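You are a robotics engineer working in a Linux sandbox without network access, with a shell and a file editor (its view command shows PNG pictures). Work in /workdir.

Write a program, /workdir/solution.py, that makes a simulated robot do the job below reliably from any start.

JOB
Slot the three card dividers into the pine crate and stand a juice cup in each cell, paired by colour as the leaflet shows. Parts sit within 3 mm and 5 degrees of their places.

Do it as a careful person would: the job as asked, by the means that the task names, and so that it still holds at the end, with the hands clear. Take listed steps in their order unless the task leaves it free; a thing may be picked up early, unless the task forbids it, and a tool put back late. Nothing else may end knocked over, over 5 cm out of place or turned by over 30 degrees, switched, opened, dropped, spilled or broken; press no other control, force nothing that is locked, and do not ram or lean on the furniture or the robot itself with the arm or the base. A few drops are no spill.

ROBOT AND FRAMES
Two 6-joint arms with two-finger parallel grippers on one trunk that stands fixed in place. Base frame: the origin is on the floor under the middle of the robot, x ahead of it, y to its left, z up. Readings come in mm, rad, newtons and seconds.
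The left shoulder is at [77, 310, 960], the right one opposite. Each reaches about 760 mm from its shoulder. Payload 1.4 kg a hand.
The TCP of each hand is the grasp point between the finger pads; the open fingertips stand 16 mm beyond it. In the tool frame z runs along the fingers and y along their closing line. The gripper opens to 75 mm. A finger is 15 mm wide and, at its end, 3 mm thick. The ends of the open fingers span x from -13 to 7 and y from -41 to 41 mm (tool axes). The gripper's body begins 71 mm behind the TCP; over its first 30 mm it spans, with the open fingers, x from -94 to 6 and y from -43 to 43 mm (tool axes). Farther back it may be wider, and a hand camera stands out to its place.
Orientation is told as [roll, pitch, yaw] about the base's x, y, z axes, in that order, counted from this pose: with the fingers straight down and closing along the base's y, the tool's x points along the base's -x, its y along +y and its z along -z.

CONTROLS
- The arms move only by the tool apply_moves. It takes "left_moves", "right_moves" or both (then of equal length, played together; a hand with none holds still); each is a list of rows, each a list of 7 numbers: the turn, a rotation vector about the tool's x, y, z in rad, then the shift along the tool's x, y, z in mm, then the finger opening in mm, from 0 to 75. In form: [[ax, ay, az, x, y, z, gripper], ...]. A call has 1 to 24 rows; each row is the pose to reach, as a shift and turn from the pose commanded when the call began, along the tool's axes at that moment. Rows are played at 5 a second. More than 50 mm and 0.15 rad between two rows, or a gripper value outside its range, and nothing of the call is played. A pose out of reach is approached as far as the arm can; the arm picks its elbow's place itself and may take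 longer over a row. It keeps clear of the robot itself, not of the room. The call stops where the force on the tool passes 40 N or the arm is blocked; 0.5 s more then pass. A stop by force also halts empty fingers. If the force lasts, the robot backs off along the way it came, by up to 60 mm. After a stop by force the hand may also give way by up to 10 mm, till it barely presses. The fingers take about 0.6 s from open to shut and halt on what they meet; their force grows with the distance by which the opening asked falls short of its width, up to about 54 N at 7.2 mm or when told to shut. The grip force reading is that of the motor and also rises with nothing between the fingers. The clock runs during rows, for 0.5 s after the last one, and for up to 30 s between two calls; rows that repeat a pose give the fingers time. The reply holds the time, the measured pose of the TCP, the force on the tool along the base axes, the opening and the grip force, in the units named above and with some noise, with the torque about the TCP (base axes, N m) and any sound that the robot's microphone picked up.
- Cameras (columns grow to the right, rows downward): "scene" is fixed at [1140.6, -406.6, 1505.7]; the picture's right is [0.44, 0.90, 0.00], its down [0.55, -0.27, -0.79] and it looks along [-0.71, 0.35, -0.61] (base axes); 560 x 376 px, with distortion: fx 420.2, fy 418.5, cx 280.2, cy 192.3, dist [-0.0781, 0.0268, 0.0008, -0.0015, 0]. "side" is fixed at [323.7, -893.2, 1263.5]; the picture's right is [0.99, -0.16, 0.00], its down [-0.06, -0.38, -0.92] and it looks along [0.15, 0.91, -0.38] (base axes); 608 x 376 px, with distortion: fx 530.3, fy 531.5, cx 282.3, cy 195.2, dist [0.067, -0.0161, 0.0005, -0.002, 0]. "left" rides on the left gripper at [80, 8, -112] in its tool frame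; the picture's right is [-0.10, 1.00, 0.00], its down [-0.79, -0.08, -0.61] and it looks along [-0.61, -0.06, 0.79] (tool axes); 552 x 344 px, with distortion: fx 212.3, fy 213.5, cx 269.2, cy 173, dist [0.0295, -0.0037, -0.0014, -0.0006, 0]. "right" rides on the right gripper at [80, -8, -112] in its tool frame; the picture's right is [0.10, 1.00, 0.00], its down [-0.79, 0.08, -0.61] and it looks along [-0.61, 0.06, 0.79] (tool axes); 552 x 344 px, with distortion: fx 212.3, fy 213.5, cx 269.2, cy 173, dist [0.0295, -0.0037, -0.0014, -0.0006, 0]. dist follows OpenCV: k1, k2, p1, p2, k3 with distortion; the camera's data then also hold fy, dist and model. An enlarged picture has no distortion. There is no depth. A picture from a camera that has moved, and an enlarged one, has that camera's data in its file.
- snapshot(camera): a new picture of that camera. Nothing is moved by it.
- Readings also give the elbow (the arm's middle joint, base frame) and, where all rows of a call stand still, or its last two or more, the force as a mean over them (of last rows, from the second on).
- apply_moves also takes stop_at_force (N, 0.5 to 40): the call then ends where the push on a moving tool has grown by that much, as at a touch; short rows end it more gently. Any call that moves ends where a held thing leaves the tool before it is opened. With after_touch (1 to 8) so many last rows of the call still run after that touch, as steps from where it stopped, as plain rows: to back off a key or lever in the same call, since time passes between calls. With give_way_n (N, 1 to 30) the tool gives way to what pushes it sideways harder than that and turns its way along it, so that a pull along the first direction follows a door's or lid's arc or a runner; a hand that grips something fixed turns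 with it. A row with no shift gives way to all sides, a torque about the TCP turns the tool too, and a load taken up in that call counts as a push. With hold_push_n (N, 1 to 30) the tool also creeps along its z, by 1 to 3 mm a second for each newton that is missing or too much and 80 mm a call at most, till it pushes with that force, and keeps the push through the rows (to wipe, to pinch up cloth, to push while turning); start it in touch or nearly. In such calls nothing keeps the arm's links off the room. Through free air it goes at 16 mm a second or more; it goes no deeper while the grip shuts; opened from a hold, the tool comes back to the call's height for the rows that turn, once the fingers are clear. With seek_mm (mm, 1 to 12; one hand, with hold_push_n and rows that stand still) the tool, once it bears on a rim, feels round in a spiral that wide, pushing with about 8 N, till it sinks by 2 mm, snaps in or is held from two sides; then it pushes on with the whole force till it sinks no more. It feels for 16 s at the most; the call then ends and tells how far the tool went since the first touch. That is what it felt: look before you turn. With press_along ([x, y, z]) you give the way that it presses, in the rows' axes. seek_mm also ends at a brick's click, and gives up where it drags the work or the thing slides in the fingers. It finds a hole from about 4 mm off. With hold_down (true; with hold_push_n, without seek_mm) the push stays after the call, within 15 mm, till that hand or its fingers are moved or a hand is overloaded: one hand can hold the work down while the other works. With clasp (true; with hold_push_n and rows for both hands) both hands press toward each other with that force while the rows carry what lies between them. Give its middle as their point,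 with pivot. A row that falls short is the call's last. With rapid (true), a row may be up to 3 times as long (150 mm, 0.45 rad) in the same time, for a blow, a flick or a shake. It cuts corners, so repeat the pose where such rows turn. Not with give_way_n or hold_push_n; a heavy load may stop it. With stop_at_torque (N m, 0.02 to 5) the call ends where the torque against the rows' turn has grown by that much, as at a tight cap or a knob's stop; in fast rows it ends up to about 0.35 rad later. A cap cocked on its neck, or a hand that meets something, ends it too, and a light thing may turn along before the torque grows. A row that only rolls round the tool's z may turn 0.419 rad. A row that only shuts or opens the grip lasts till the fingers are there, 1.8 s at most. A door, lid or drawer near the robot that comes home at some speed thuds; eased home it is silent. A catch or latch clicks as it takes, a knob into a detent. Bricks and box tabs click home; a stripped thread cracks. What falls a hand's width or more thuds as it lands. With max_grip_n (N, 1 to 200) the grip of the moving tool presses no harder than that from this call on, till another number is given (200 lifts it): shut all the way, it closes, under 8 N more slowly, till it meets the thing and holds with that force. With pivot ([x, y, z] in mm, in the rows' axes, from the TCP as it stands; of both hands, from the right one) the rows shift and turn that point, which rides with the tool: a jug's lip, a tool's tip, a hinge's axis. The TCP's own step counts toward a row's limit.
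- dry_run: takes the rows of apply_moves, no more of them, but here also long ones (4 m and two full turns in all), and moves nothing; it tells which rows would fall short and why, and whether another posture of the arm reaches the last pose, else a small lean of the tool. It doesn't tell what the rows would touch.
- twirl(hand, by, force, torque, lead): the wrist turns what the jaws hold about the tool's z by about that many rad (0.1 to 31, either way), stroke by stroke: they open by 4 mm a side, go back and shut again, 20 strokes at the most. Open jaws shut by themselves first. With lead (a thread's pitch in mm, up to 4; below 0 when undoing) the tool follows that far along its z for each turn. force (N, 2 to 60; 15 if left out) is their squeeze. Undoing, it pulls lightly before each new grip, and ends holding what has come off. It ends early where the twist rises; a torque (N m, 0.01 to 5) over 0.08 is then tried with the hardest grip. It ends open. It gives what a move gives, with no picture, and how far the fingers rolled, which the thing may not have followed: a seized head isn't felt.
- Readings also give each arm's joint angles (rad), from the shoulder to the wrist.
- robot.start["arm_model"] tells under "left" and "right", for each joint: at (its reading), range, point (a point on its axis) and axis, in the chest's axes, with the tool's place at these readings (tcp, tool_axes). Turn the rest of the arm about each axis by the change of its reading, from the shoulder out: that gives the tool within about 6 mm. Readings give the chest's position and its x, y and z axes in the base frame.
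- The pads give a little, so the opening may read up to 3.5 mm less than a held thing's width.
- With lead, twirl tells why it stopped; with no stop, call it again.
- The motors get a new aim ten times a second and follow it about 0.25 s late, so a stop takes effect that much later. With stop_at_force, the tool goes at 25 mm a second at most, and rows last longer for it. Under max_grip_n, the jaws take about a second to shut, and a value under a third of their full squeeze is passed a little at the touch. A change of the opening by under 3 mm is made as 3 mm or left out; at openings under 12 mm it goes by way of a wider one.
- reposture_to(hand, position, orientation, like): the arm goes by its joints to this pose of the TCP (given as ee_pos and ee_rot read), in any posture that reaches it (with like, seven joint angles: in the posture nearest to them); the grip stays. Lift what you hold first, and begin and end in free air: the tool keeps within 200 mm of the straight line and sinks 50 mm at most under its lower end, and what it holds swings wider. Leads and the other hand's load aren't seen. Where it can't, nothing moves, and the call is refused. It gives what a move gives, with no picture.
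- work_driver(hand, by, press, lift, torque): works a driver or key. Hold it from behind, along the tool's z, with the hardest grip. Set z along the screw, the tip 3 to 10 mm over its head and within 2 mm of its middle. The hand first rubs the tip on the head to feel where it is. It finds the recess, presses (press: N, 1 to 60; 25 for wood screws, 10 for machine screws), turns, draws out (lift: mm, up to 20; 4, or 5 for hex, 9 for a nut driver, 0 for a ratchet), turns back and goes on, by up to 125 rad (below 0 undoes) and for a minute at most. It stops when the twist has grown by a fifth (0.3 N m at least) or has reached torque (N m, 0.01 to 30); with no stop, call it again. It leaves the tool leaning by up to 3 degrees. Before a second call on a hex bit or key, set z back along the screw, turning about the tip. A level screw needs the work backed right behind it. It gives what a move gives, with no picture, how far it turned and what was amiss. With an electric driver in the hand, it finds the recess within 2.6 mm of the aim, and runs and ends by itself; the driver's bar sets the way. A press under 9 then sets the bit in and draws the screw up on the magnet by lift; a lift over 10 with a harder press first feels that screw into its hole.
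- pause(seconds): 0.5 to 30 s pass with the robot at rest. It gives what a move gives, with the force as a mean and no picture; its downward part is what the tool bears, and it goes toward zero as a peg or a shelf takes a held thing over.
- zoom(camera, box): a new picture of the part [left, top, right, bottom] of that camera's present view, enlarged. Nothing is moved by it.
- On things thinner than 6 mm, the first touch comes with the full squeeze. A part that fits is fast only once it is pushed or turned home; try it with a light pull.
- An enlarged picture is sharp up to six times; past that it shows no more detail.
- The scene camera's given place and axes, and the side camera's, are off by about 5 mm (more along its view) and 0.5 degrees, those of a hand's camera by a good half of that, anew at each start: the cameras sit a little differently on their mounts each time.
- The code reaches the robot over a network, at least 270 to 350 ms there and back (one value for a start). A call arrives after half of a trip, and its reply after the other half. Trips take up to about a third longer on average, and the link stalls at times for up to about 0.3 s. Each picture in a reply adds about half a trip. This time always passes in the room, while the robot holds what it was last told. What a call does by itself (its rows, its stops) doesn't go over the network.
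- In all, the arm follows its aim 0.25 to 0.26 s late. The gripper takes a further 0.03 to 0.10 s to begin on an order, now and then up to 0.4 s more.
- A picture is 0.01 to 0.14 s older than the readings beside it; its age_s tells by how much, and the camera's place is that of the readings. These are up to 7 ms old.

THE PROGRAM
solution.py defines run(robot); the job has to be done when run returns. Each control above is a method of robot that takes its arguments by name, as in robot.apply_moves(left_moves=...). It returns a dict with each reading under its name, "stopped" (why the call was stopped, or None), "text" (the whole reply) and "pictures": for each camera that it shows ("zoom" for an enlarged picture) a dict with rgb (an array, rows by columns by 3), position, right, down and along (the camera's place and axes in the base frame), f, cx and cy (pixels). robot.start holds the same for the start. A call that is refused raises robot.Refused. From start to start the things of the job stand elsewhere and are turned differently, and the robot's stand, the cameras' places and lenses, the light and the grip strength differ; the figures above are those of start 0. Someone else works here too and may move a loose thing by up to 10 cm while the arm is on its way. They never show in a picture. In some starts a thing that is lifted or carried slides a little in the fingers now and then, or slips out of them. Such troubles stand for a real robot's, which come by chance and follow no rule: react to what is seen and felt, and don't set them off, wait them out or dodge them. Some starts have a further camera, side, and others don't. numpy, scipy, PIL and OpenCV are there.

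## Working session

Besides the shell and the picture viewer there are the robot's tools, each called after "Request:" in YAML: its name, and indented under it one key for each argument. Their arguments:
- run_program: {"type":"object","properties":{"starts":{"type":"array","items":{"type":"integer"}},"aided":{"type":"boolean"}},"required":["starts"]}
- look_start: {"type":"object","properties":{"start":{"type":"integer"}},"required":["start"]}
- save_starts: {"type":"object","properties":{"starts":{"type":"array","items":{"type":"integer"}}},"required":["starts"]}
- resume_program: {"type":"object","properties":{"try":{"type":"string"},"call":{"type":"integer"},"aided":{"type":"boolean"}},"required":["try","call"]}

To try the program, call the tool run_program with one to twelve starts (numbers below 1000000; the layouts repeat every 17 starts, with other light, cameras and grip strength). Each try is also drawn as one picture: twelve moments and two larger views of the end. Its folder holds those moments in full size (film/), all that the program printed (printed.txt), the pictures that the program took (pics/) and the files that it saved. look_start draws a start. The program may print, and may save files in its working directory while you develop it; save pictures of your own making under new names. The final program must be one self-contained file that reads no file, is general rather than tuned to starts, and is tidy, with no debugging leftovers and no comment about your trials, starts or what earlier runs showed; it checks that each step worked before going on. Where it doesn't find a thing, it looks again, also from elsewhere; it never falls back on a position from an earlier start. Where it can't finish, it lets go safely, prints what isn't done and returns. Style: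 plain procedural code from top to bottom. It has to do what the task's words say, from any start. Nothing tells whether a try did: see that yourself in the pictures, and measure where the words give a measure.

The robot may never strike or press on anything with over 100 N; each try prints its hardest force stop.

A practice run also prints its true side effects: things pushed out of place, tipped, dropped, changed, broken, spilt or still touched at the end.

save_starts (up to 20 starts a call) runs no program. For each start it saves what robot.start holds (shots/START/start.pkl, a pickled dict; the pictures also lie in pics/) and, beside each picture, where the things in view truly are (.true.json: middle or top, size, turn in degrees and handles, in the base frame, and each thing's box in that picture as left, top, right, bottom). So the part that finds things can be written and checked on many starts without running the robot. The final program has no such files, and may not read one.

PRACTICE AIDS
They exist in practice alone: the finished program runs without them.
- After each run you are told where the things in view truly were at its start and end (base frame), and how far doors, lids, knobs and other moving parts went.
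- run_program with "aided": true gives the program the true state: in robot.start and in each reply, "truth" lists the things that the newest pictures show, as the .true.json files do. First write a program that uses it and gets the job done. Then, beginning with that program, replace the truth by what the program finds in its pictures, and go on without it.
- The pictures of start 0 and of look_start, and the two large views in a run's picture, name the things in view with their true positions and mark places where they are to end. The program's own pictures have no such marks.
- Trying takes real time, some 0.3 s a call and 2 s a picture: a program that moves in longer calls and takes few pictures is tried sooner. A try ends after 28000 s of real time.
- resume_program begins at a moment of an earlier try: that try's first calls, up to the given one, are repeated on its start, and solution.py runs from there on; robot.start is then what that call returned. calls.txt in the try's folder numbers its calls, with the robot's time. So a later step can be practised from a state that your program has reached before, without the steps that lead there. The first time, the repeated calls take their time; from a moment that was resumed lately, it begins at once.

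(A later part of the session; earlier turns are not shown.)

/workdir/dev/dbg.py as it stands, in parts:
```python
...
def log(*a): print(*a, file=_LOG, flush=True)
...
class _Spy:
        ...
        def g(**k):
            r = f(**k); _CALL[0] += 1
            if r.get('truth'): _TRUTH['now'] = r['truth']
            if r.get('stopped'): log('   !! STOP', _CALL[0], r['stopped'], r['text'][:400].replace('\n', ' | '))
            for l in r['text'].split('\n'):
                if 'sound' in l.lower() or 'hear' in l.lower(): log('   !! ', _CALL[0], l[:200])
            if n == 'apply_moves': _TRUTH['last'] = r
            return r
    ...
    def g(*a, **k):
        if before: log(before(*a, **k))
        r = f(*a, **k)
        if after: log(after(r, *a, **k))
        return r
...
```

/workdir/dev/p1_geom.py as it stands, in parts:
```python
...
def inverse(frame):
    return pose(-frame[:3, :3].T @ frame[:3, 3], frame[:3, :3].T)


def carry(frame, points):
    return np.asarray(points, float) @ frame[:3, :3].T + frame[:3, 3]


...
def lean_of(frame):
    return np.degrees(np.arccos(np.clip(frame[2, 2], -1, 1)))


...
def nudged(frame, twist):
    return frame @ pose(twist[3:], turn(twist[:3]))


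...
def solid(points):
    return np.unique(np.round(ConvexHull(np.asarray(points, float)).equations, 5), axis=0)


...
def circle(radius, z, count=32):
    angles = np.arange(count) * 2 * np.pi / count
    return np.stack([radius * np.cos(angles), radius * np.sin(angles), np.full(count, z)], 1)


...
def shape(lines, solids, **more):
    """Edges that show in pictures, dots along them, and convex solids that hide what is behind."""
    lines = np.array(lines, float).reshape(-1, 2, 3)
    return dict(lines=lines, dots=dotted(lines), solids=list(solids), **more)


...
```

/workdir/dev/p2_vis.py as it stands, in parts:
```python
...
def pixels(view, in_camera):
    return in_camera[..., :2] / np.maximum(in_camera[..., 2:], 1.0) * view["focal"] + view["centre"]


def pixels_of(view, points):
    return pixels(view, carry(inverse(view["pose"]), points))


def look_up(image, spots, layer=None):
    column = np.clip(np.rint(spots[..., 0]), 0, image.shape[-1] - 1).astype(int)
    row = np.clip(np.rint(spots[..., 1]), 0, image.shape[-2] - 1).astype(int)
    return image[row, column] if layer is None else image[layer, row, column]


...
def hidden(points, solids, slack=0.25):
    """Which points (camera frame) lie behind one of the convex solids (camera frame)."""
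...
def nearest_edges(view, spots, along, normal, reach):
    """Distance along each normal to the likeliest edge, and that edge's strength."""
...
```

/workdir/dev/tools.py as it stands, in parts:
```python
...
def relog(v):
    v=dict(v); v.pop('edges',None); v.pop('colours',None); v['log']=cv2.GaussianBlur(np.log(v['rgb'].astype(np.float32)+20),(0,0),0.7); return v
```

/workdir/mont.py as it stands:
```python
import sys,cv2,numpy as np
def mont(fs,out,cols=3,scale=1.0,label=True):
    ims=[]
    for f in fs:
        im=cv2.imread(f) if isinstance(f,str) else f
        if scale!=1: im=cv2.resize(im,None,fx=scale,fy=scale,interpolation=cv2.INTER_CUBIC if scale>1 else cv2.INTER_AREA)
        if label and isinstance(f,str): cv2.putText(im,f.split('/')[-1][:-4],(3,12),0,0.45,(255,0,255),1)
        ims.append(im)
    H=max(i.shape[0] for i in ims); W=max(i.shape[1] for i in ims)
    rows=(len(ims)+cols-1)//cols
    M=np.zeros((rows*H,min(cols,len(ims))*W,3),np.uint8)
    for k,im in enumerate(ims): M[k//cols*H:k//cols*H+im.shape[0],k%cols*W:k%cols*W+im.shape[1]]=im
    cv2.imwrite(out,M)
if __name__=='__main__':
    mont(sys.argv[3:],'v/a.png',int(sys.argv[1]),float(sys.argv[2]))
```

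View /workdir/v/b.png

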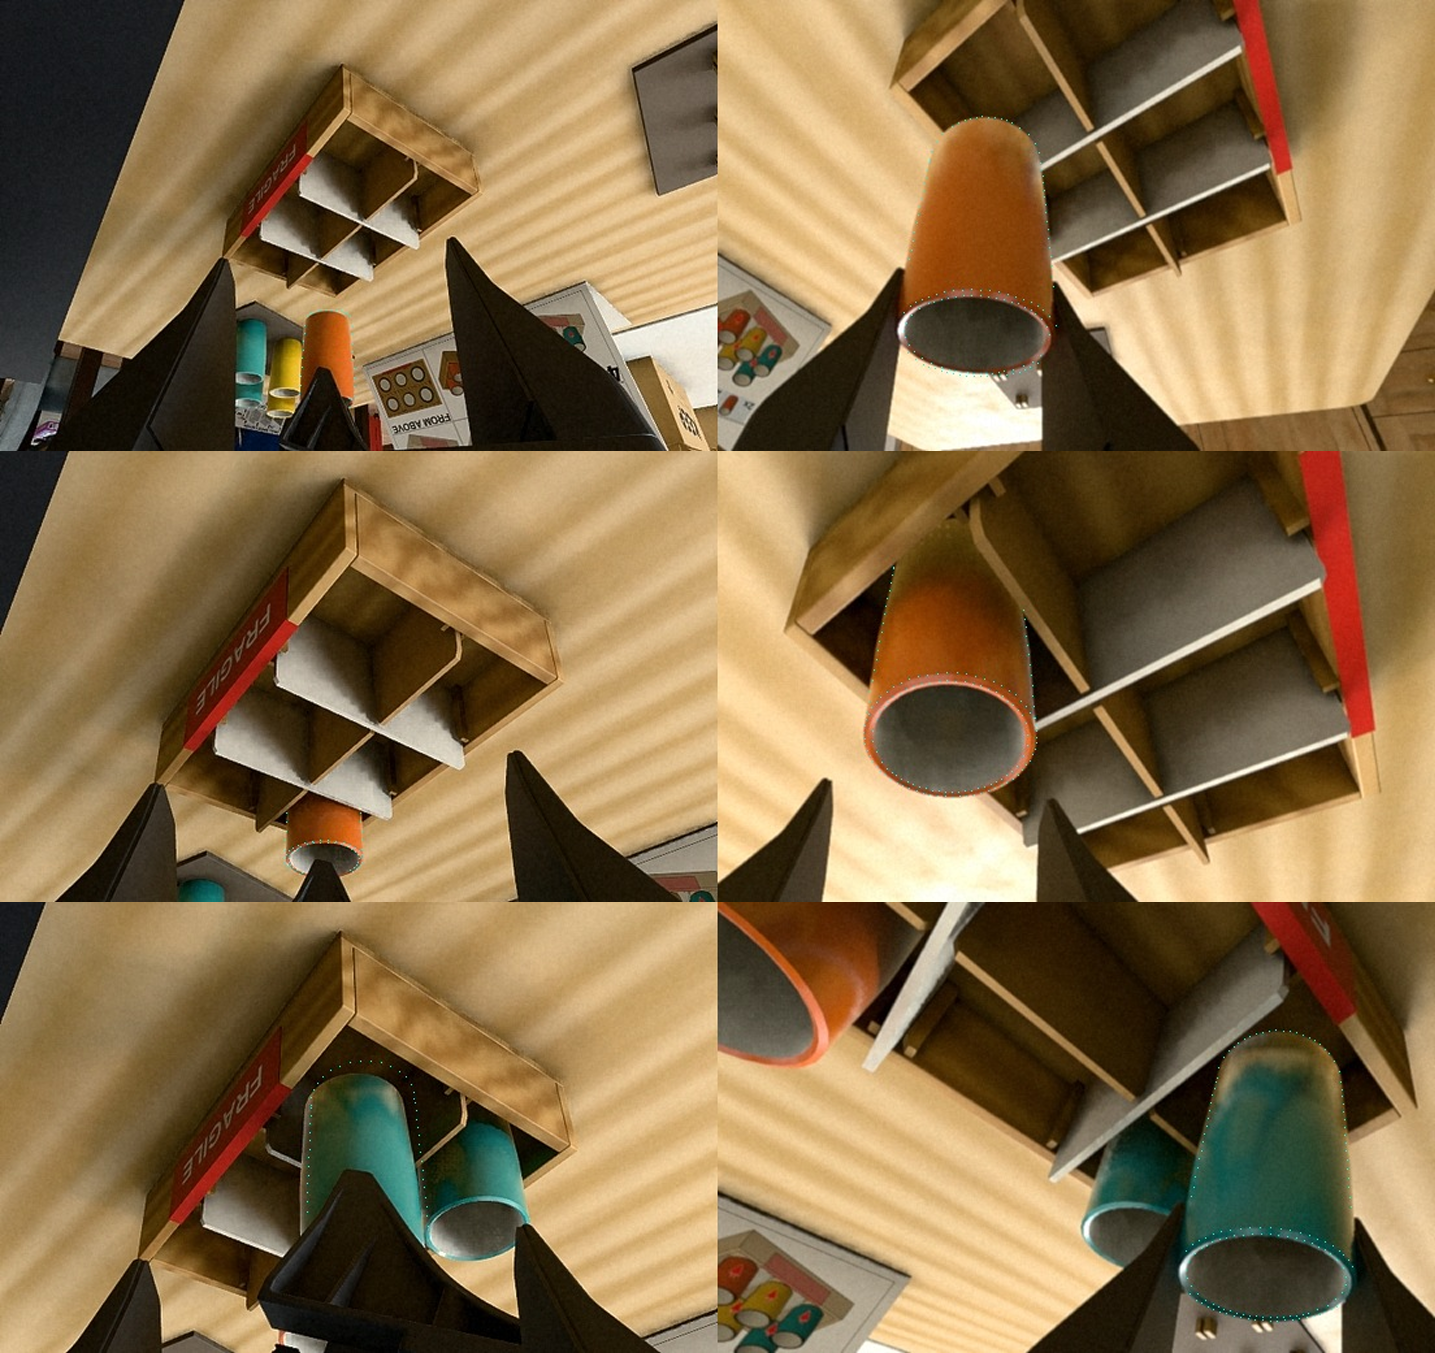

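View /workdir/v/a.png

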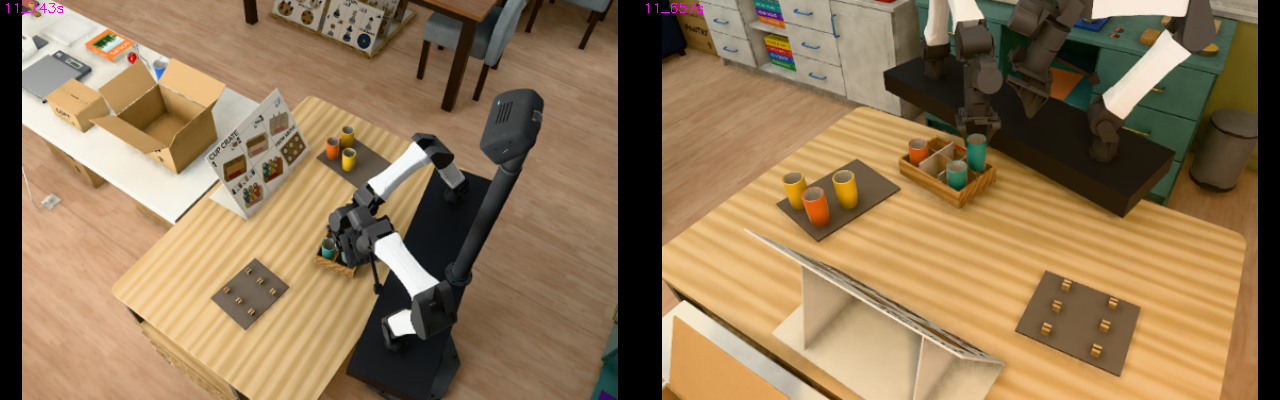

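```bash
cd /workdir && sed -n 366,372p runs/009_start2/calls.txt | cut -c1-200; cat > dev/cal4.py <<'E'
from tools import *
from scipy.optimize import least_squares
D=[]
for f in sorted(glob.glob('runs/009_start*/f*.pkl')):
    d=pickle.load(open(f,'rb'))
    if d['body'].get('round') and len(d['views'])==2 and d['fit']['match']>0.5: d['name']=f; D.append(d)
D=D[::2]
for d in D: d['views']=[relog(v) for v in d['views']]; d['T']=d['fit']['pose']
print(len(D))
ZS=np.array([6,15,30,50,70,85.])
P=np.r_[23.4,88,26,87,24,1.5,24.5,25,25.4,25.7,26,26]   # ri zi ro zo rf zf side radii
def model(P,eye,kind,t):
    b=np.arctan2(eye[1],eye[0]); away=np.hypot(*eye[:2])
    if kind<3:
        r,z=P[2*kind:2*kind+2]; return np.stack([r*np.cos(t),r*np.sin(t),np.full(len(t),z)],1)
    z=np.abs(t); r=np.interp(z,ZS,P[6:]); sl=(np.interp(z+4,ZS,P[6:])-np.interp(z-4,ZS,P[6:]))/8
    a=b+np.sign(t)*np.arccos(np.clip((r+sl*(eye[2]-z))/away,-1,1)); return np.stack([r*np.cos(a),r*np.sin(a),z],1)
small=shape([], [solid(np.r_[circle(25,86,16),circle(22,2,16)])])
for it,reach in enumerate((4,3,2,1.5,1.5)):
    M=[]
    for i,d in enumerate(D):
        for v in d['views']:
            C=inverse(v['pose'])@d['T']; eye=inverse(C)[:3,3]; b=np.arctan2(eye[1],eye[0])
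            for kind,t in enumerate([b+np.linspace(0,6.2,28),b+np.linspace(1.7,4.58,12),b+np.linspace(-1.2,1.2,10),np.r_[np.linspace(7,84,14),-np.linspace(7,84,14)]]):
                X=model(P,eye,kind,t); dt=.1 if kind<3 else 2.5
                al=pixels(v,carry(C,model(P,eye,kind,t+dt)))-pixels(v,carry(C,model(P,eye,kind,t-dt)))
                c=carry(C,X); u=pixels(v,c)
                S=list(v['own'])+[pl@inverse(T)@v['pose'] for o,T in d['others'] for pl in o['solids']]
                k=look_up(v['inside'],u)&~hidden(c,S)
                if k.sum()<2: continue
                n=al[:,::-1]*(1,-1); n/=np.linalg.norm(n,axis=1,keepdims=True)
                off,st=nearest_edges(v,u[k],al[k],n[k],reach)
                M.append((i,v,kind,t[k],u[k]+n[k]*off[:,None],n[k],st))
    for inner in range(3):
        N=len(P); H=np.zeros((N+6*len(D),)*2); g=np.zeros(len(H)); stats={k:[] for k in range(4)}
        for i,v,kind,t,u,n,st in M:
            T=D[i]['T']; C=inverse(v['pose'])@T; eye=inverse(C)[:3,3]
            f=lambda P:((pixels(v,carry(C,model(P,eye,kind,t)))-u)*n).sum(1)
            r=f(P); J=np.zeros((len(r),N+6))
            for k in (range(2*kind,2*kind+2) if kind<3 else range(6,N)): e=np.zeros(N); e[k]=.01; J[:,k]=(f(P+e)-r)/.01
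            X=model(P,eye,kind,t); c=carry(C,X); sc=n*v['focal']/c[:,2:]; sl=np.c_[sc,-(sc*c[:,:2]).sum(1)/c[:,2]]@C[:3,:3]; J[:,N:]=np.c_[np.cross(X,sl),sl]
            w=st**2/(1+(r/(.45*reach))**2)**2; ix=np.r_[np.arange(N),N+6*i+np.arange(6)]
            H[np.ix_(ix,ix)]+=J.T*w@J; g[ix]-=J.T*w@r; stats[kind]+=list(st*np.exp(-.5*(r/.8)**2))
        dg=np.r_[np.full(N,.1),np.tile([100,100,1e6,.01,.01,.01],len(D))]; H+=np.diag(dg)
        for i,d in enumerate(D):   # standing cups: on the floor, upright
            loc=inverse(d['others'][0][1])@d['T']
            if len(d['spreads'])==2 and abs(d['spreads'][0][3,3]-2.25)<.01:
                j=N+6*i; H[j+5,j+5]+=100; g[j+5]+=100*(6-loc[2,3])
        s=np.linalg.solve(H,g); P=P+s[:N]
        for i,d in enumerate(D): d['T']=nudged(d['T'],s[N+6*i:N+6*i+6])
    print(P,[round(float(np.mean(x)),2) for x in stats.values()])
for d in D:
    if len(d['spreads'])==2 and abs(d['spreads'][0][3,3]-2.25)<.01:
        a=inverse(d['others'][0][1]); print(d['name'][5:],(a@d['T'])[:3,3],(a@d['fit']['pose'])[:3,3],round(lean_of(a@d['T']),1))
E
python3 dev/cal4.py
```

```text
366 651.0 s zoom
367 654.3 s apply_moves
368 656.2 s apply_moves
369 657.7 s apply_moves
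370 658.8 s apply_moves
371 659.9 s apply_moves
372 661.0 s apply_moves
52
[23.32 88.27 26.15 87.4  23.95  2.38 24.18 24.68 25.22 25.84 25.83 25.9 ] [0.6, 0.43, 0.47, 0.55]
[23.28 88.33 26.07 87.64 23.86  2.93 24.01 24.53 25.09 25.96 25.83 25.84] [0.64, 0.48, 0.55, 0.59]
[23.23 88.32 25.92 87.98 23.85  3.18 23.99 24.48 25.08 26.04 25.88 25.8 ] [0.65, 0.54, 0.6, 0.62]
[23.18 88.3  25.76 88.26 23.78  3.28 23.94 24.4  25.09 26.11 25.93 25.74] [0.66, 0.64, 0.61, 0.63]
[23.15 88.3  25.67 88.39 23.72  3.4  23.91 24.34 25.1  26.16 25.97 25.7 ] [0.66, 0.68, 0.64, 0.64]
009_start1/f091.pkl [69.35 35.62  6.01] [68.8  34.67  6.2 ] 0.5
009_start1/f157.pkl [-2.38 37.29  5.99] [-2.24 35.62  6.2 ] 0.6
009_start10/f087.pkl [72.22 31.55  6.  ] [71.24 32.08  6.08] 0.9
009_start16/f126.pkl [69.97 33.68  6.  ] [68.86 34.39  5.04] 1.3
009_start16/f146.pkl [ 3.58 29.6   6.  ] [ 2.49 30.29  5.82] 1.4
009_start16/f189.pkl [ -0.65 -33.76   6.02] [  0.27 -34.21   6.64] 1.0
009_start2/f093.pkl [66.98 34.24  6.  ] [67.34 33.46  6.26] 0.5
009_start2/f113.pkl [-68.38  35.01   5.99] [-68.81  34.69   6.06] 0.4
```

```bash
cd /workdir && for s in 16 1; do awk '/take_cup/{c++} c>=1' runs/009_start$s/log.txt | grep  "gauge\|inspect\|sink\|STOP\|!!" | grep -B4 inspect | cut -c1-130 | sed 's/grip(\([^ ]*\) r\[[^]]*\])/g(\1)/'; done
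```

```text
  gauge (-68.6,32.5,8.5 r[ -0.1   0.2 135.1]) g(26.1,-0.8,77.8) F[-1.7 -2.6 -1.6] op50.1
  gauge (-70.0,33.8,10.4 r[  0.2   0.1 135.1]) g(26.1,-0.7,77.7) F[-2.4 -1.8 -1.7] op50.1
    sink c316 True miss[-1.3 -0.2  2.4] F[-1.  -0.2  0.8]
  gauge (-69.0,32.9,8.6 r[ -0.1   0.2 135.1]) g(26.1,-0.7,77.7) F[-1.  -0.2  0.8] op50.1
  inspect (-68.8,32.5,6.2 r[  0.3  -0.7 135. ])
--
  gauge (70.6,35.1,10.0 r[ -0.2  -0.2 134.9]) g(22.4,0.3,79.9) F[ 3.   1.7 -2.2] op50.7
  gauge (67.9,34.4,10.6 r[  0.3  -0.3 135.2]) g(22.3,0.4,79.9) F[ 1.3  1.1 -1.8] op50.7
    sink c375 True miss[-0.1  0.6  2.4] F[-2.  -0.9 -0.3]
  gauge (67.6,34.8,9.3 r[  0.3  -0.3 135.2]) g(22.6,0.4,79.8) F[-2.  -0.9 -0.3] op50.7
  inspect (68.9,34.4,5.0 r[  0.7  -0.9 135. ])
--
  gauge (1.0,33.5,9.6 r[ -0.3   0.8 135. ]) g(25.1,0.8,77.7) F[-0.7 -1.4 -0.2] op49.8
  gauge (0.9,34.1,10.1 r[ -0.8  -0.2 135. ]) g(25.8,0.7,77.2) F[ 0.2 -0.9 -2.2] op49.8
    sink c422 True miss[-0.9 -1.2  0.7] F[ 1.5  0.6 -1.2]
  gauge (3.7,31.1,7.7 r[ -1.3  -0.5 135. ]) g(28.6,0.6,75.1) F[ 1.5  0.6 -1.2] op49.8
  inspect (2.5,30.3,5.8 r[  0.5   1.3 135.1])
--
  gauge (-64.8,-37.3,12.5 r[ -0.6   0.2 135.3]) g(25.9,-1.5,74.8) F[0.4 0.2 1.3] op50.1
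  gauge (-68.4,-33.3,8.7 r[  0.1   0.  134.9]) g(25.8,-1.6,74.9) F[-0.1  0.  -0.9] op50.1
    sink c461 True miss[ 0.9 -0.3  2.1] F[-0.9 -2.5 -0.6]
  gauge (-68.6,-33.3,8.0 r[  0.1   0.  135. ]) g(25.8,-1.5,74.9) F[-0.9 -2.5 -0.6] op50.1
  inspect (-68.5,-33.4,6.6 r[ -0.6   0.4 135. ])
--
  gauge (1.6,-35.1,9.0 r[ -1.4   0.6 134.9]) g(27.3,-0.8,76.9) F[ 1.7  2.1 -1.3] op50.4
  gauge (0.4,-34.4,10.9 r[  0.3  -0.3 134.9]) g(26.7,-0.9,76.7) F[-0.9 -0.1 -3. ] op50.4
    sink c519 True miss[1.3 0.3 2.8] F[-2.8 -1.6 -1.1]
  gauge (-1.7,-32.4,8.8 r[  1.3  -0.7 134.9]) g(26.3,-0.8,77.3) F[-2.8 -1.6 -1.1] op50.4
  inspect (0.3,-34.2,6.6 r[  0.2  -0.2 135. ])
--
  gauge (68.3,-32.6,12.0 r[  0.5  -0.4 134.8]) g(25.4,-1.2,77.2) F[-2.7 -1.4 -0.7] op50.7
  gauge (69.0,-33.8,10.6 r[ -0.   -0.2 134.8]) g(25.5,-1.3,77.1) F[-0.4 -0.5 -0.7] op50.7
    sink c589 True miss[-1.6 -1.8  0. ] F[-0.3 -1.6  3.7]
  gauge (71.2,-37.6,6.4 r[ -1.    0.4 134.9]) g(25.7,-1.4,77.0) F[-0.3 -1.6  3.7] op50.7
  inspect (70.6,-36.7,6.1 r[  1.3  -1.1 135. ])
  gauge (68.7,36.3,10.3 r[  0.2  -0.3 135. ]) g(25.0,0.4,78.7) F[ 0.1  1.9 -2.2] op51.1
  gauge (70.1,34.1,10.3 r[ -0.9   0.5 135.1]) g(25.5,0.6,78.5) F[-0.2 -0.1 -1.3] op51.1
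    sink c254 True miss[ 0.3 -0.1  1.6] F[ 1.5  1.4 -1.2]
  gauge (68.9,35.7,7.2 r[ -0.1   0.  135. ]) g(25.5,0.6,78.6) F[ 1.5  1.4 -1.2] op51.1
  inspect (68.8,34.7,6.2 r[  0.1   0.4 135. ])
--
  gauge (-68.3,36.2,9.5 r[  0.2  -0.3 135. ]) g(28.9,0.9,76.6) F[-1.6 -1.1 -1.5] op49.7
  gauge (-68.6,35.6,9.6 r[  0.2  -0.3 135. ]) g(29.0,0.9,76.5) F[ 0.  -1.  -2.4] op49.7
    sink c313 True miss[-2.1 -1.5  2.3] F[ 0.4  1.4 -0.1]
  gauge (-67.5,32.5,8.3 r[ -0.5   0.2 134.6]) g(29.1,0.8,76.5) F[ 0.4  1.4 -0.1] op49.7
  inspect (-67.5,34.3,5.8 r[  0.7   0.2 135. ])
--
  gauge (-71.0,-32.5,12.8 r[  0.2  -1.9 134.6]) g(34.1,0.6,72.2) F[-1.2 -2.7 -1.8] op51.1
  gauge (-69.9,-34.9,10.6 r[  0.1  -0.3 134.7]) g(34.0,0.5,72.3) F[-3.2 -3.5 -0.4] op51.1
    sink c364 True miss[-2.1 -0.4 -0. ] F[0.3 1.2 4.3]
  gauge (-67.5,-35.9,5.4 r[ -0.7   0.2 135.1]) g(34.0,0.5,72.2) F[0.3 1.2 4.3] op51.1
  inspect (-67.3,-36.0,6.1 r[  0.5  -0.1 135. ])
--
  gauge (2.2,32.0,9.5 r[ -2.6   1.2 135.3]) g(42.7,1.9,67.4) F[ 0.6  0.3 -2.7] op49.7
  gauge (-0.6,34.6,10.4 r[  0.3   0.3 135. ]) g(42.7,1.9,67.5) F[ 2.1  2.6 -2. ] op49.7
    sink c418 True miss[-0.5  1.4  3. ] F[ 0.9 -0.2 -0.4]
  gauge (-1.7,35.6,9.5 r[  0.9   0.1 135. ]) g(42.8,2.0,67.5) F[ 0.9 -0.2 -0.4] op49.7
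  inspect (-2.2,35.6,6.2 r[ -0.3   0.6 135. ])
--
  gauge (1.7,-34.6,9.5 r[ -1.4   0.2 134.7]) g(50.9,3.4,57.8) F[ 0.3  0.6 -2.8] op50.8
  gauge (1.1,-34.0,10.8 r[ -0.7   0.  135.1]) g(51.6,3.4,57.4) F[ 1.6  2.6 -2.4] op50.8
    sink c474 True miss[0.4 1.1 3.9] F[0.2 0.8 0.3]
  gauge (0.7,-33.9,8.8 r[ -1.8   0.2 135. ]) g(54.1,3.1,56.5) F[0.2 0.8 0.3] op50.8
  inspect (0.0,-33.9,6.5 r[  0.1   0.6 135. ])
--
  gauge (70.5,-34.6,9.6 r[ -2.2   0.5 134.7]) g(54.1,1.4,56.9) F[ 1.   0.7 -2.8] op50.4
  gauge (68.1,-34.3,11.0 r[ -0.  -0. 135.]) g(54.2,1.4,56.7) F[ 0.3  0.  -0.9] op50.4
    sink c531 True miss[0.9 0.7 1.1] F[0.6 0.1 2.4]
  gauge (68.6,-33.6,7.4 r[ -0.4   0.1 134.9]) g(54.7,1.4,56.1) F[0.6 0.1 2.4] op50.4
  inspect (68.0,-34.2,6.5 r[ -1.7   0.5 135. ])
```

```bash
cd /workdir && cat > sumlog.py <<'E'
import sys,glob,re
for d in sorted(glob.glob(f'runs/{sys.argv[1]}_*'),key=lambda s:int(s.split('start')[1])):
    L=open(d+'/log.txt').read().split('\n'); ms=[float(m) for l in L for m in re.findall(r' m(0\.\d+)',l)]
    print(d[5:],L[-2][:60],f'min m {min(ms):.2f}, <.47: {sum(m<.47 for m in ms)}, gauges {sum("gauge" in l for l in L)}')
    for i,l in enumerate(L):
        big=False
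        m=re.search(r'f\d+ c.*d\[(.*)\]\[(.*)\]',l)
        if m:
            t=[float(x) for x in m.group(2).split()]; r=[float(x) for x in m.group(1).split()]
            big=max(map(abs,t))>19 or max(map(abs,r))>6.5 or float(re.search(r' m(0\.\d+)',l).group(1))<.43
        if big: print('   ',l.strip()[:90],'|',L[i+1].strip()[:45])
        elif re.search('FAILED|!!|done False|None|Trace|Error|sink c\d+ False|adjust|retry|home c\d+ False',l) or (l.startswith('find') and i>8): print('   ',l.strip()[:int(sys.argv[2]) if len(sys.argv)>2 else 150])
E
python3 sumlog.py 009 2>/dev/null; grep -m12 -A1 "f[3-7] " runs/009_start2/log.txt | cut -c1-120
```

```text
009_start1 end t=1979 calls 541 fits 203 min m 0.33, <.47: 7, gauges 50
    f4 c14 m0.33 col0.00 n379 d[-2.5  0.5  0.6][-16.7 -24.9 -14.2] | sight left crate FAILED (529,204,740 y-62.2) 
    sight left crate FAILED (529,204,740 y-62.2) tool(435,234,824 h-62 t15) slant[1.3 3.2 0. ] lift-1.2
    slide done False
    find c16 crate
    f159 c430 m0.41 col0.24 n137 d[0.5 1.  0. ][2.5 4.1 0.5] | sight right yellow cup OK (673,-223,746 y4.1)
009_start2 end t=1629 calls 444 fits 139 min m 0.47, <.47: 0, gauges 33
    f1 c6 m0.73 col0.30 n365 d[-0.7  3.   0.1][ -0.7  -0.7 -19.6] | sight left crate OK (515,-51,740 y-112.1) too
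    f3 c13 m0.67 col0.12 n271 d[-0.   3.4  4.3][-46.1  14.9   6.7] | sight right crate OK (543,-20,740 y-107.8) to
    slide done False
    find c15 crate
    f8 c42 m0.78 col0.13 n339 d[-0.9 -1.2 -0.2][-16.7 -21.8  -0.9] | sight left dividers' board OK (576,318,740 y-
    f13 c76 m0.62 col0.16 n313 d[ 1.6 -2.1 -4.6][24.1 14.8  1.3] | sight left crate OK (357,-19,740 y-95.7) tool
    sink c369 False miss[-0.9  0.2 37.7] F[0.  0.5 0.5]
009_start10 end t=1449 calls 397 fits 136 min m 0.27, <.47: 1, gauges 33
    f1 c6 m0.81 col0.30 n305 d[-5.   1.8  0.2][ -0.6  -1.  -32.8] | sight left crate OK (530,134,740 y-74.8) tool
    f7 c28 m0.27 col0.05 n384 d[-0.7 -2.  -2.1][  6.9 -17.    5.2] | sight left crate OK (284,-42,740 y-89.9) tool
    f11 c46 m0.81 col0.15 n346 d[-1.2  0.   0.2][ -6.  -20.8   4.9] | sight left dividers' board OK (415,494,740 y-
    sink c322 False miss[ 0.9  1.1 42.9] F[-0.4  0.9  0.5]
009_start16 end t=2022 calls 599 fits 212 min m 0.44, <.47: 3, gauges 52
    f1 c6 m0.66 col0.30 n326 d[-1.9  1.4 -0.2][ -5.6  -2.4 -20. ] | sight left crate OK (574,-83,740 y-72.7) tool
    sink c163 False miss[-0.2 -0.2  9.4] F[-2.4  2.7 26. ]
      f3 c13 m0.67 col0.12 n271 d[-0.   3.4  4.3][-46.1  14.9   6.7]
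    sight right crate OK (543,-20,740 y-107.8) tool(419,-93,865 h68 t11) slant[-2.2  2.6  0. ] lift0.0
--
      f4 c19 m0.69 col0.30 n287 d[0.  0.3 0.2][ 2.1 -1.8  2.6]
    sight right crate OK (550,-28,740 y-107.5) tool(265,-231,1050 h0 t22) slant[-2.5  2.8  0. ] lift-0.9
--
      f5 c22 m0.65 col0.25 n337 d[-0.3 -0.3 -0.1][-4.8 -9.5  0.4]
    sight right crate OK (543,-20,740 y-107.5) tool(457,-77,864 h73 t15) slant[-2.5  2.4 -0. ] lift-1.9
--
      f6 c26 m0.64 col0.19 n407 d[ 0.2  0.  -0.2][0.5 0.4 1.2]
    sight right crate OK (543,-21,740 y-107.7) tool(453,-67,821 h73 t15) slant[-2.4  2.5  0. ] lift-2.8
--
      f7 c36 m0.67 col0.25 n357 d[-0.1  0.2 -0.2][1.3 1.3 0.9]
    sight right crate OK (346,0,740 y-91.0) tool(272,-70,857 h89 t15) slant[-2.5  2.7 -0. ] lift-3.6
```

```bash
cd /workdir && sed -n 9,22p runs/009_start1/log.txt | cut -c1-140; echo; sed -n 18,36p runs/009_start10/log.txt | cut -c1-140; echo; grep -B8 -A8 "sink c163" runs/009_start16/log.txt | grep -v sight | cut -c1-140;  python3 - <<'E'
import cv2,numpy as np
from mont import mont
mont(['runs/009_start1/f003.jpg','runs/009_start1/f004.jpg','runs/009_start1/f159.jpg','runs/009_start10/f006.jpg','runs/009_start10/f007.jpg','runs/009_start10/f008.jpg'],'v/a.png',3,1)
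E
```

```text
    sight left crate OK (529,204,740 y-62.2) tool(428,238,868 h-62 t14) slant[1.3 3.2 0. ] lift-1.2
    home c13 True miss[-0.1 -0.3 -0.2  1.6 -1.3 -0.2] reach154
      f4 c14 m0.33 col0.00 n379 d[-2.5  0.5  0.6][-16.7 -24.9 -14.2]
    sight left crate FAILED (529,204,740 y-62.2) tool(435,234,824 h-62 t15) slant[1.3 3.2 0. ] lift-1.2
  jaws left 32.0 -> 32.4 c15 grip 0.0 F[-2.  -0.2  0.2]
slide done False
find c16 crate
      f5 c20 m0.76 col0.30 n293 d[ 0.5  0.6 -0.2][-1.  -0.9  0.2]
    sight left crate OK (473,225,740 y-61.8) tool(265,290,1050 h-0 t16) slant[ 0.5  3.3 -0. ] lift-1.8
slide c20 left crate grip(-72,-71,50 h0 t15) (340,0,740 y-90.0)
      f6 c23 m0.72 col0.25 n347 d[-0.5 -0.6 -0. ][ 5.5  2.4 -0.4]
    sight left crate OK (478,223,740 y-61.9) tool(378,255,866 h-62 t14) slant[ 1.3  3.2 -0. ] lift-1.3
    home c24 True miss[-0.2 -0.2 -0.1  0.9  0.4 -0.4] reach170
      f7 c25 m0.71 col0.24 n408 d[-0.   0.1  0.1][-0.7  0.7 -0.2]

      f5 c23 m0.77 col0.25 n354 d[-0.  -0.  -0.2][0.1 1.1 2. ]
    sight left crate OK (303,43,740 y-90.3) tool(231,112,858 h-91 t15) slant[ 1.1 -4.3  0. ] lift3.3
slide done True
slide c23 left crate grip(-72,-71,50 h0 t15) (300,0,740 y-90.0)
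      f6 c26 m0.75 col0.25 n400 d[-0.1 -0.   0.1][-0.4 -0.3 -0.3]
    sight left crate OK (303,44,740 y-90.3) tool(230,117,867 h-90 t15) slant[ 1.1 -4.3 -0. ] lift3.6
    home c27 True miss[-0.2  0.  -0.1  0.9  0.5 -0.2] reach126
      f7 c28 m0.27 col0.05 n384 d[-0.7 -2.  -2.1][  6.9 -17.    5.2]
    sight left crate OK (284,-42,740 y-89.9) tool(231,115,825 h-90 t15) slant[ 1.1 -4.1 -0. ] lift4.2
    home c30 True miss[-0.1  0.3 -0.5  1.1 -0.8  0.7] reach181
      f8 c31 m0.78 col0.23 n391 d[ 0.2 -0.  -0.3][-0.9  7.3  1.8]
    sight left crate OK (291,-41,740 y-90.3) tool(213,29,823 h-90 t15) slant[ 0.9 -4.   0. ] lift2.7
    home c32 True miss[-0.   0.1  0.9  1.2  0.4 -0. ] reach183
      f9 c33 m0.75 col0.23 n432 d[-0.1  0.   0.2][-1.4  1.1  0.3]
    sight left crate OK (292,-40,740 y-90.1) tool(219,30,824 h-89 t15) slant[ 1.  -4.1 -0. ] lift2.3
    home c35 True miss[ 0.  -0.2  0.3 -0.3  0.3 -0.7] reach183
    home c37 True miss[-0.1 -0.3  0.1 -0.9  0.1  0.9] reach183
  jaws left 0.0 -> 6.9 c38 grip 20.5 F[-0.1 -0.4  5.2]
  jaws left 32.0 -> 31.9 c40 grip 0.0 F[ 1.2 -0.7 -1.9]

  gauge (33.7,0.4,72.1 r[ 0.2 -0.2 89.8]) grip(-26.4,3.6,64.1 r[   1.2 -165.9   -0.6]) F[-0.3 -0.5 -0.8] op2.5
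    sink c150 True miss[-0.1  2.   3.6] F[ 0.1 -0.4  1.2]
      f43 c151 m0.56 col0.30 n528 d[-0.1  0.1  0.1][-0.4  0.2 -0.9]
      f44 c152 m0.64 col0.25 n328 d[0. 0. 0.][-0. -0. -0.]
      f45 c152 m0.61 col0.00 n119 d[-0.1  0.2  0.1][-0.4  0.1 -0.1]
  gauge (32.9,-0.6,60.6 r[ 0.   0.  89.9]) grip(-26.0,3.7,64.1 r[   1.  -165.8   -0.8]) F[ 0.1 -0.4  1.2] op2.5
    sink c163 False miss[-0.2 -0.2  9.4] F[-2.4  2.7 26. ]
      f46 c164 m0.57 col0.30 n468 d[0.1 0.4 1. ][-2.   2.7 -2.4]
      f47 c165 m0.61 col0.26 n293 d[0.1 0.1 0.8][-0.3  2.8  0.4]
      f48 c165 m0.65 col0.00 n75 d[ 0.3 -4.8  1. ][5.3 1.4 2.9]
  gauge (35.1,1.3,22.7 r[ 3.6 -3.5 89.8]) grip(-31.9,5.1,62.7 r[  -0.4 -170.5   -0.2]) F[-2.4  2.7 26. ] op2.5
  jaws left 24.0 -> 24.4 c166 grip 0.1 F[ 0.2 -1.4  1.7]
      f49 c168 m0.55 col0.30 n542 d[ 0.1 -0.5 -0.3][ 2.8 -0.7  3.8]
```

View /workdir/v/a.png

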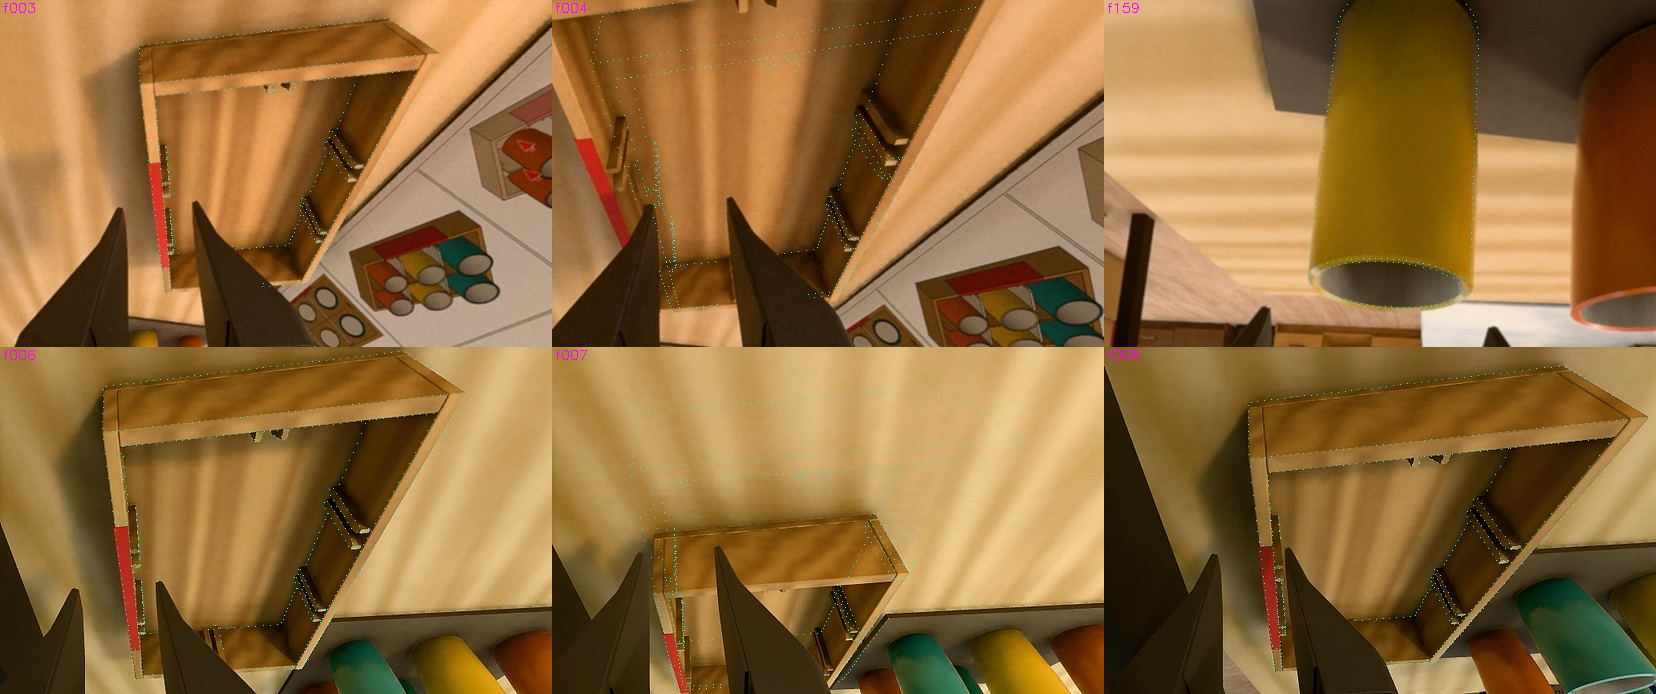

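```bash
cd /workdir && cat > dev/cal5.py <<'E'
from tools import *
out=[]
for s in (1,2,16):
    L=open(f'runs/009_start{s}/log.txt').read().split('\n'); ids=[int(L[i-1].split()[0][1:]) for i,l in enumerate(L) if "sight left dividers" in l]
    d=pickle.load(open(f'runs/009_start{s}/f{ids[-1]:03d}.pkl','rb')); v=d['views'][0]; T=d['fit']['pose']; eye=carry(inverse(T),v['pose'][:3,3]); print(eye)
    x0=50.5*np.sign(eye[0])
    for y0 in (0,60):
        X,Y=np.meshgrid(np.arange(x0-20,x0+20,.15),np.arange(y0-20,y0+20,.15))
        u=pixels_of(v,carry(T,np.stack([X,Y,np.full_like(X,22)],-1))).astype(np.float32)
        im=cv2.remap(v['rgb'][:,:,::-1].copy(),u[...,0],u[...,1],cv2.INTER_CUBIC)
        for k in range(-15,16,5):
            for j in range(-15,16,5): cv2.circle(im,(int((k+20)/.15),int((j+20)/.15)),1,(255,255,0),-1)
        out.append(im)
mont(out,'v/a.png',6)
E
python3 dev/cal5.py
```

```text
[-145.62  -47.24  182.97]
[143.98 -68.05 180.64]
[-146.    -49.9   183.14]
```

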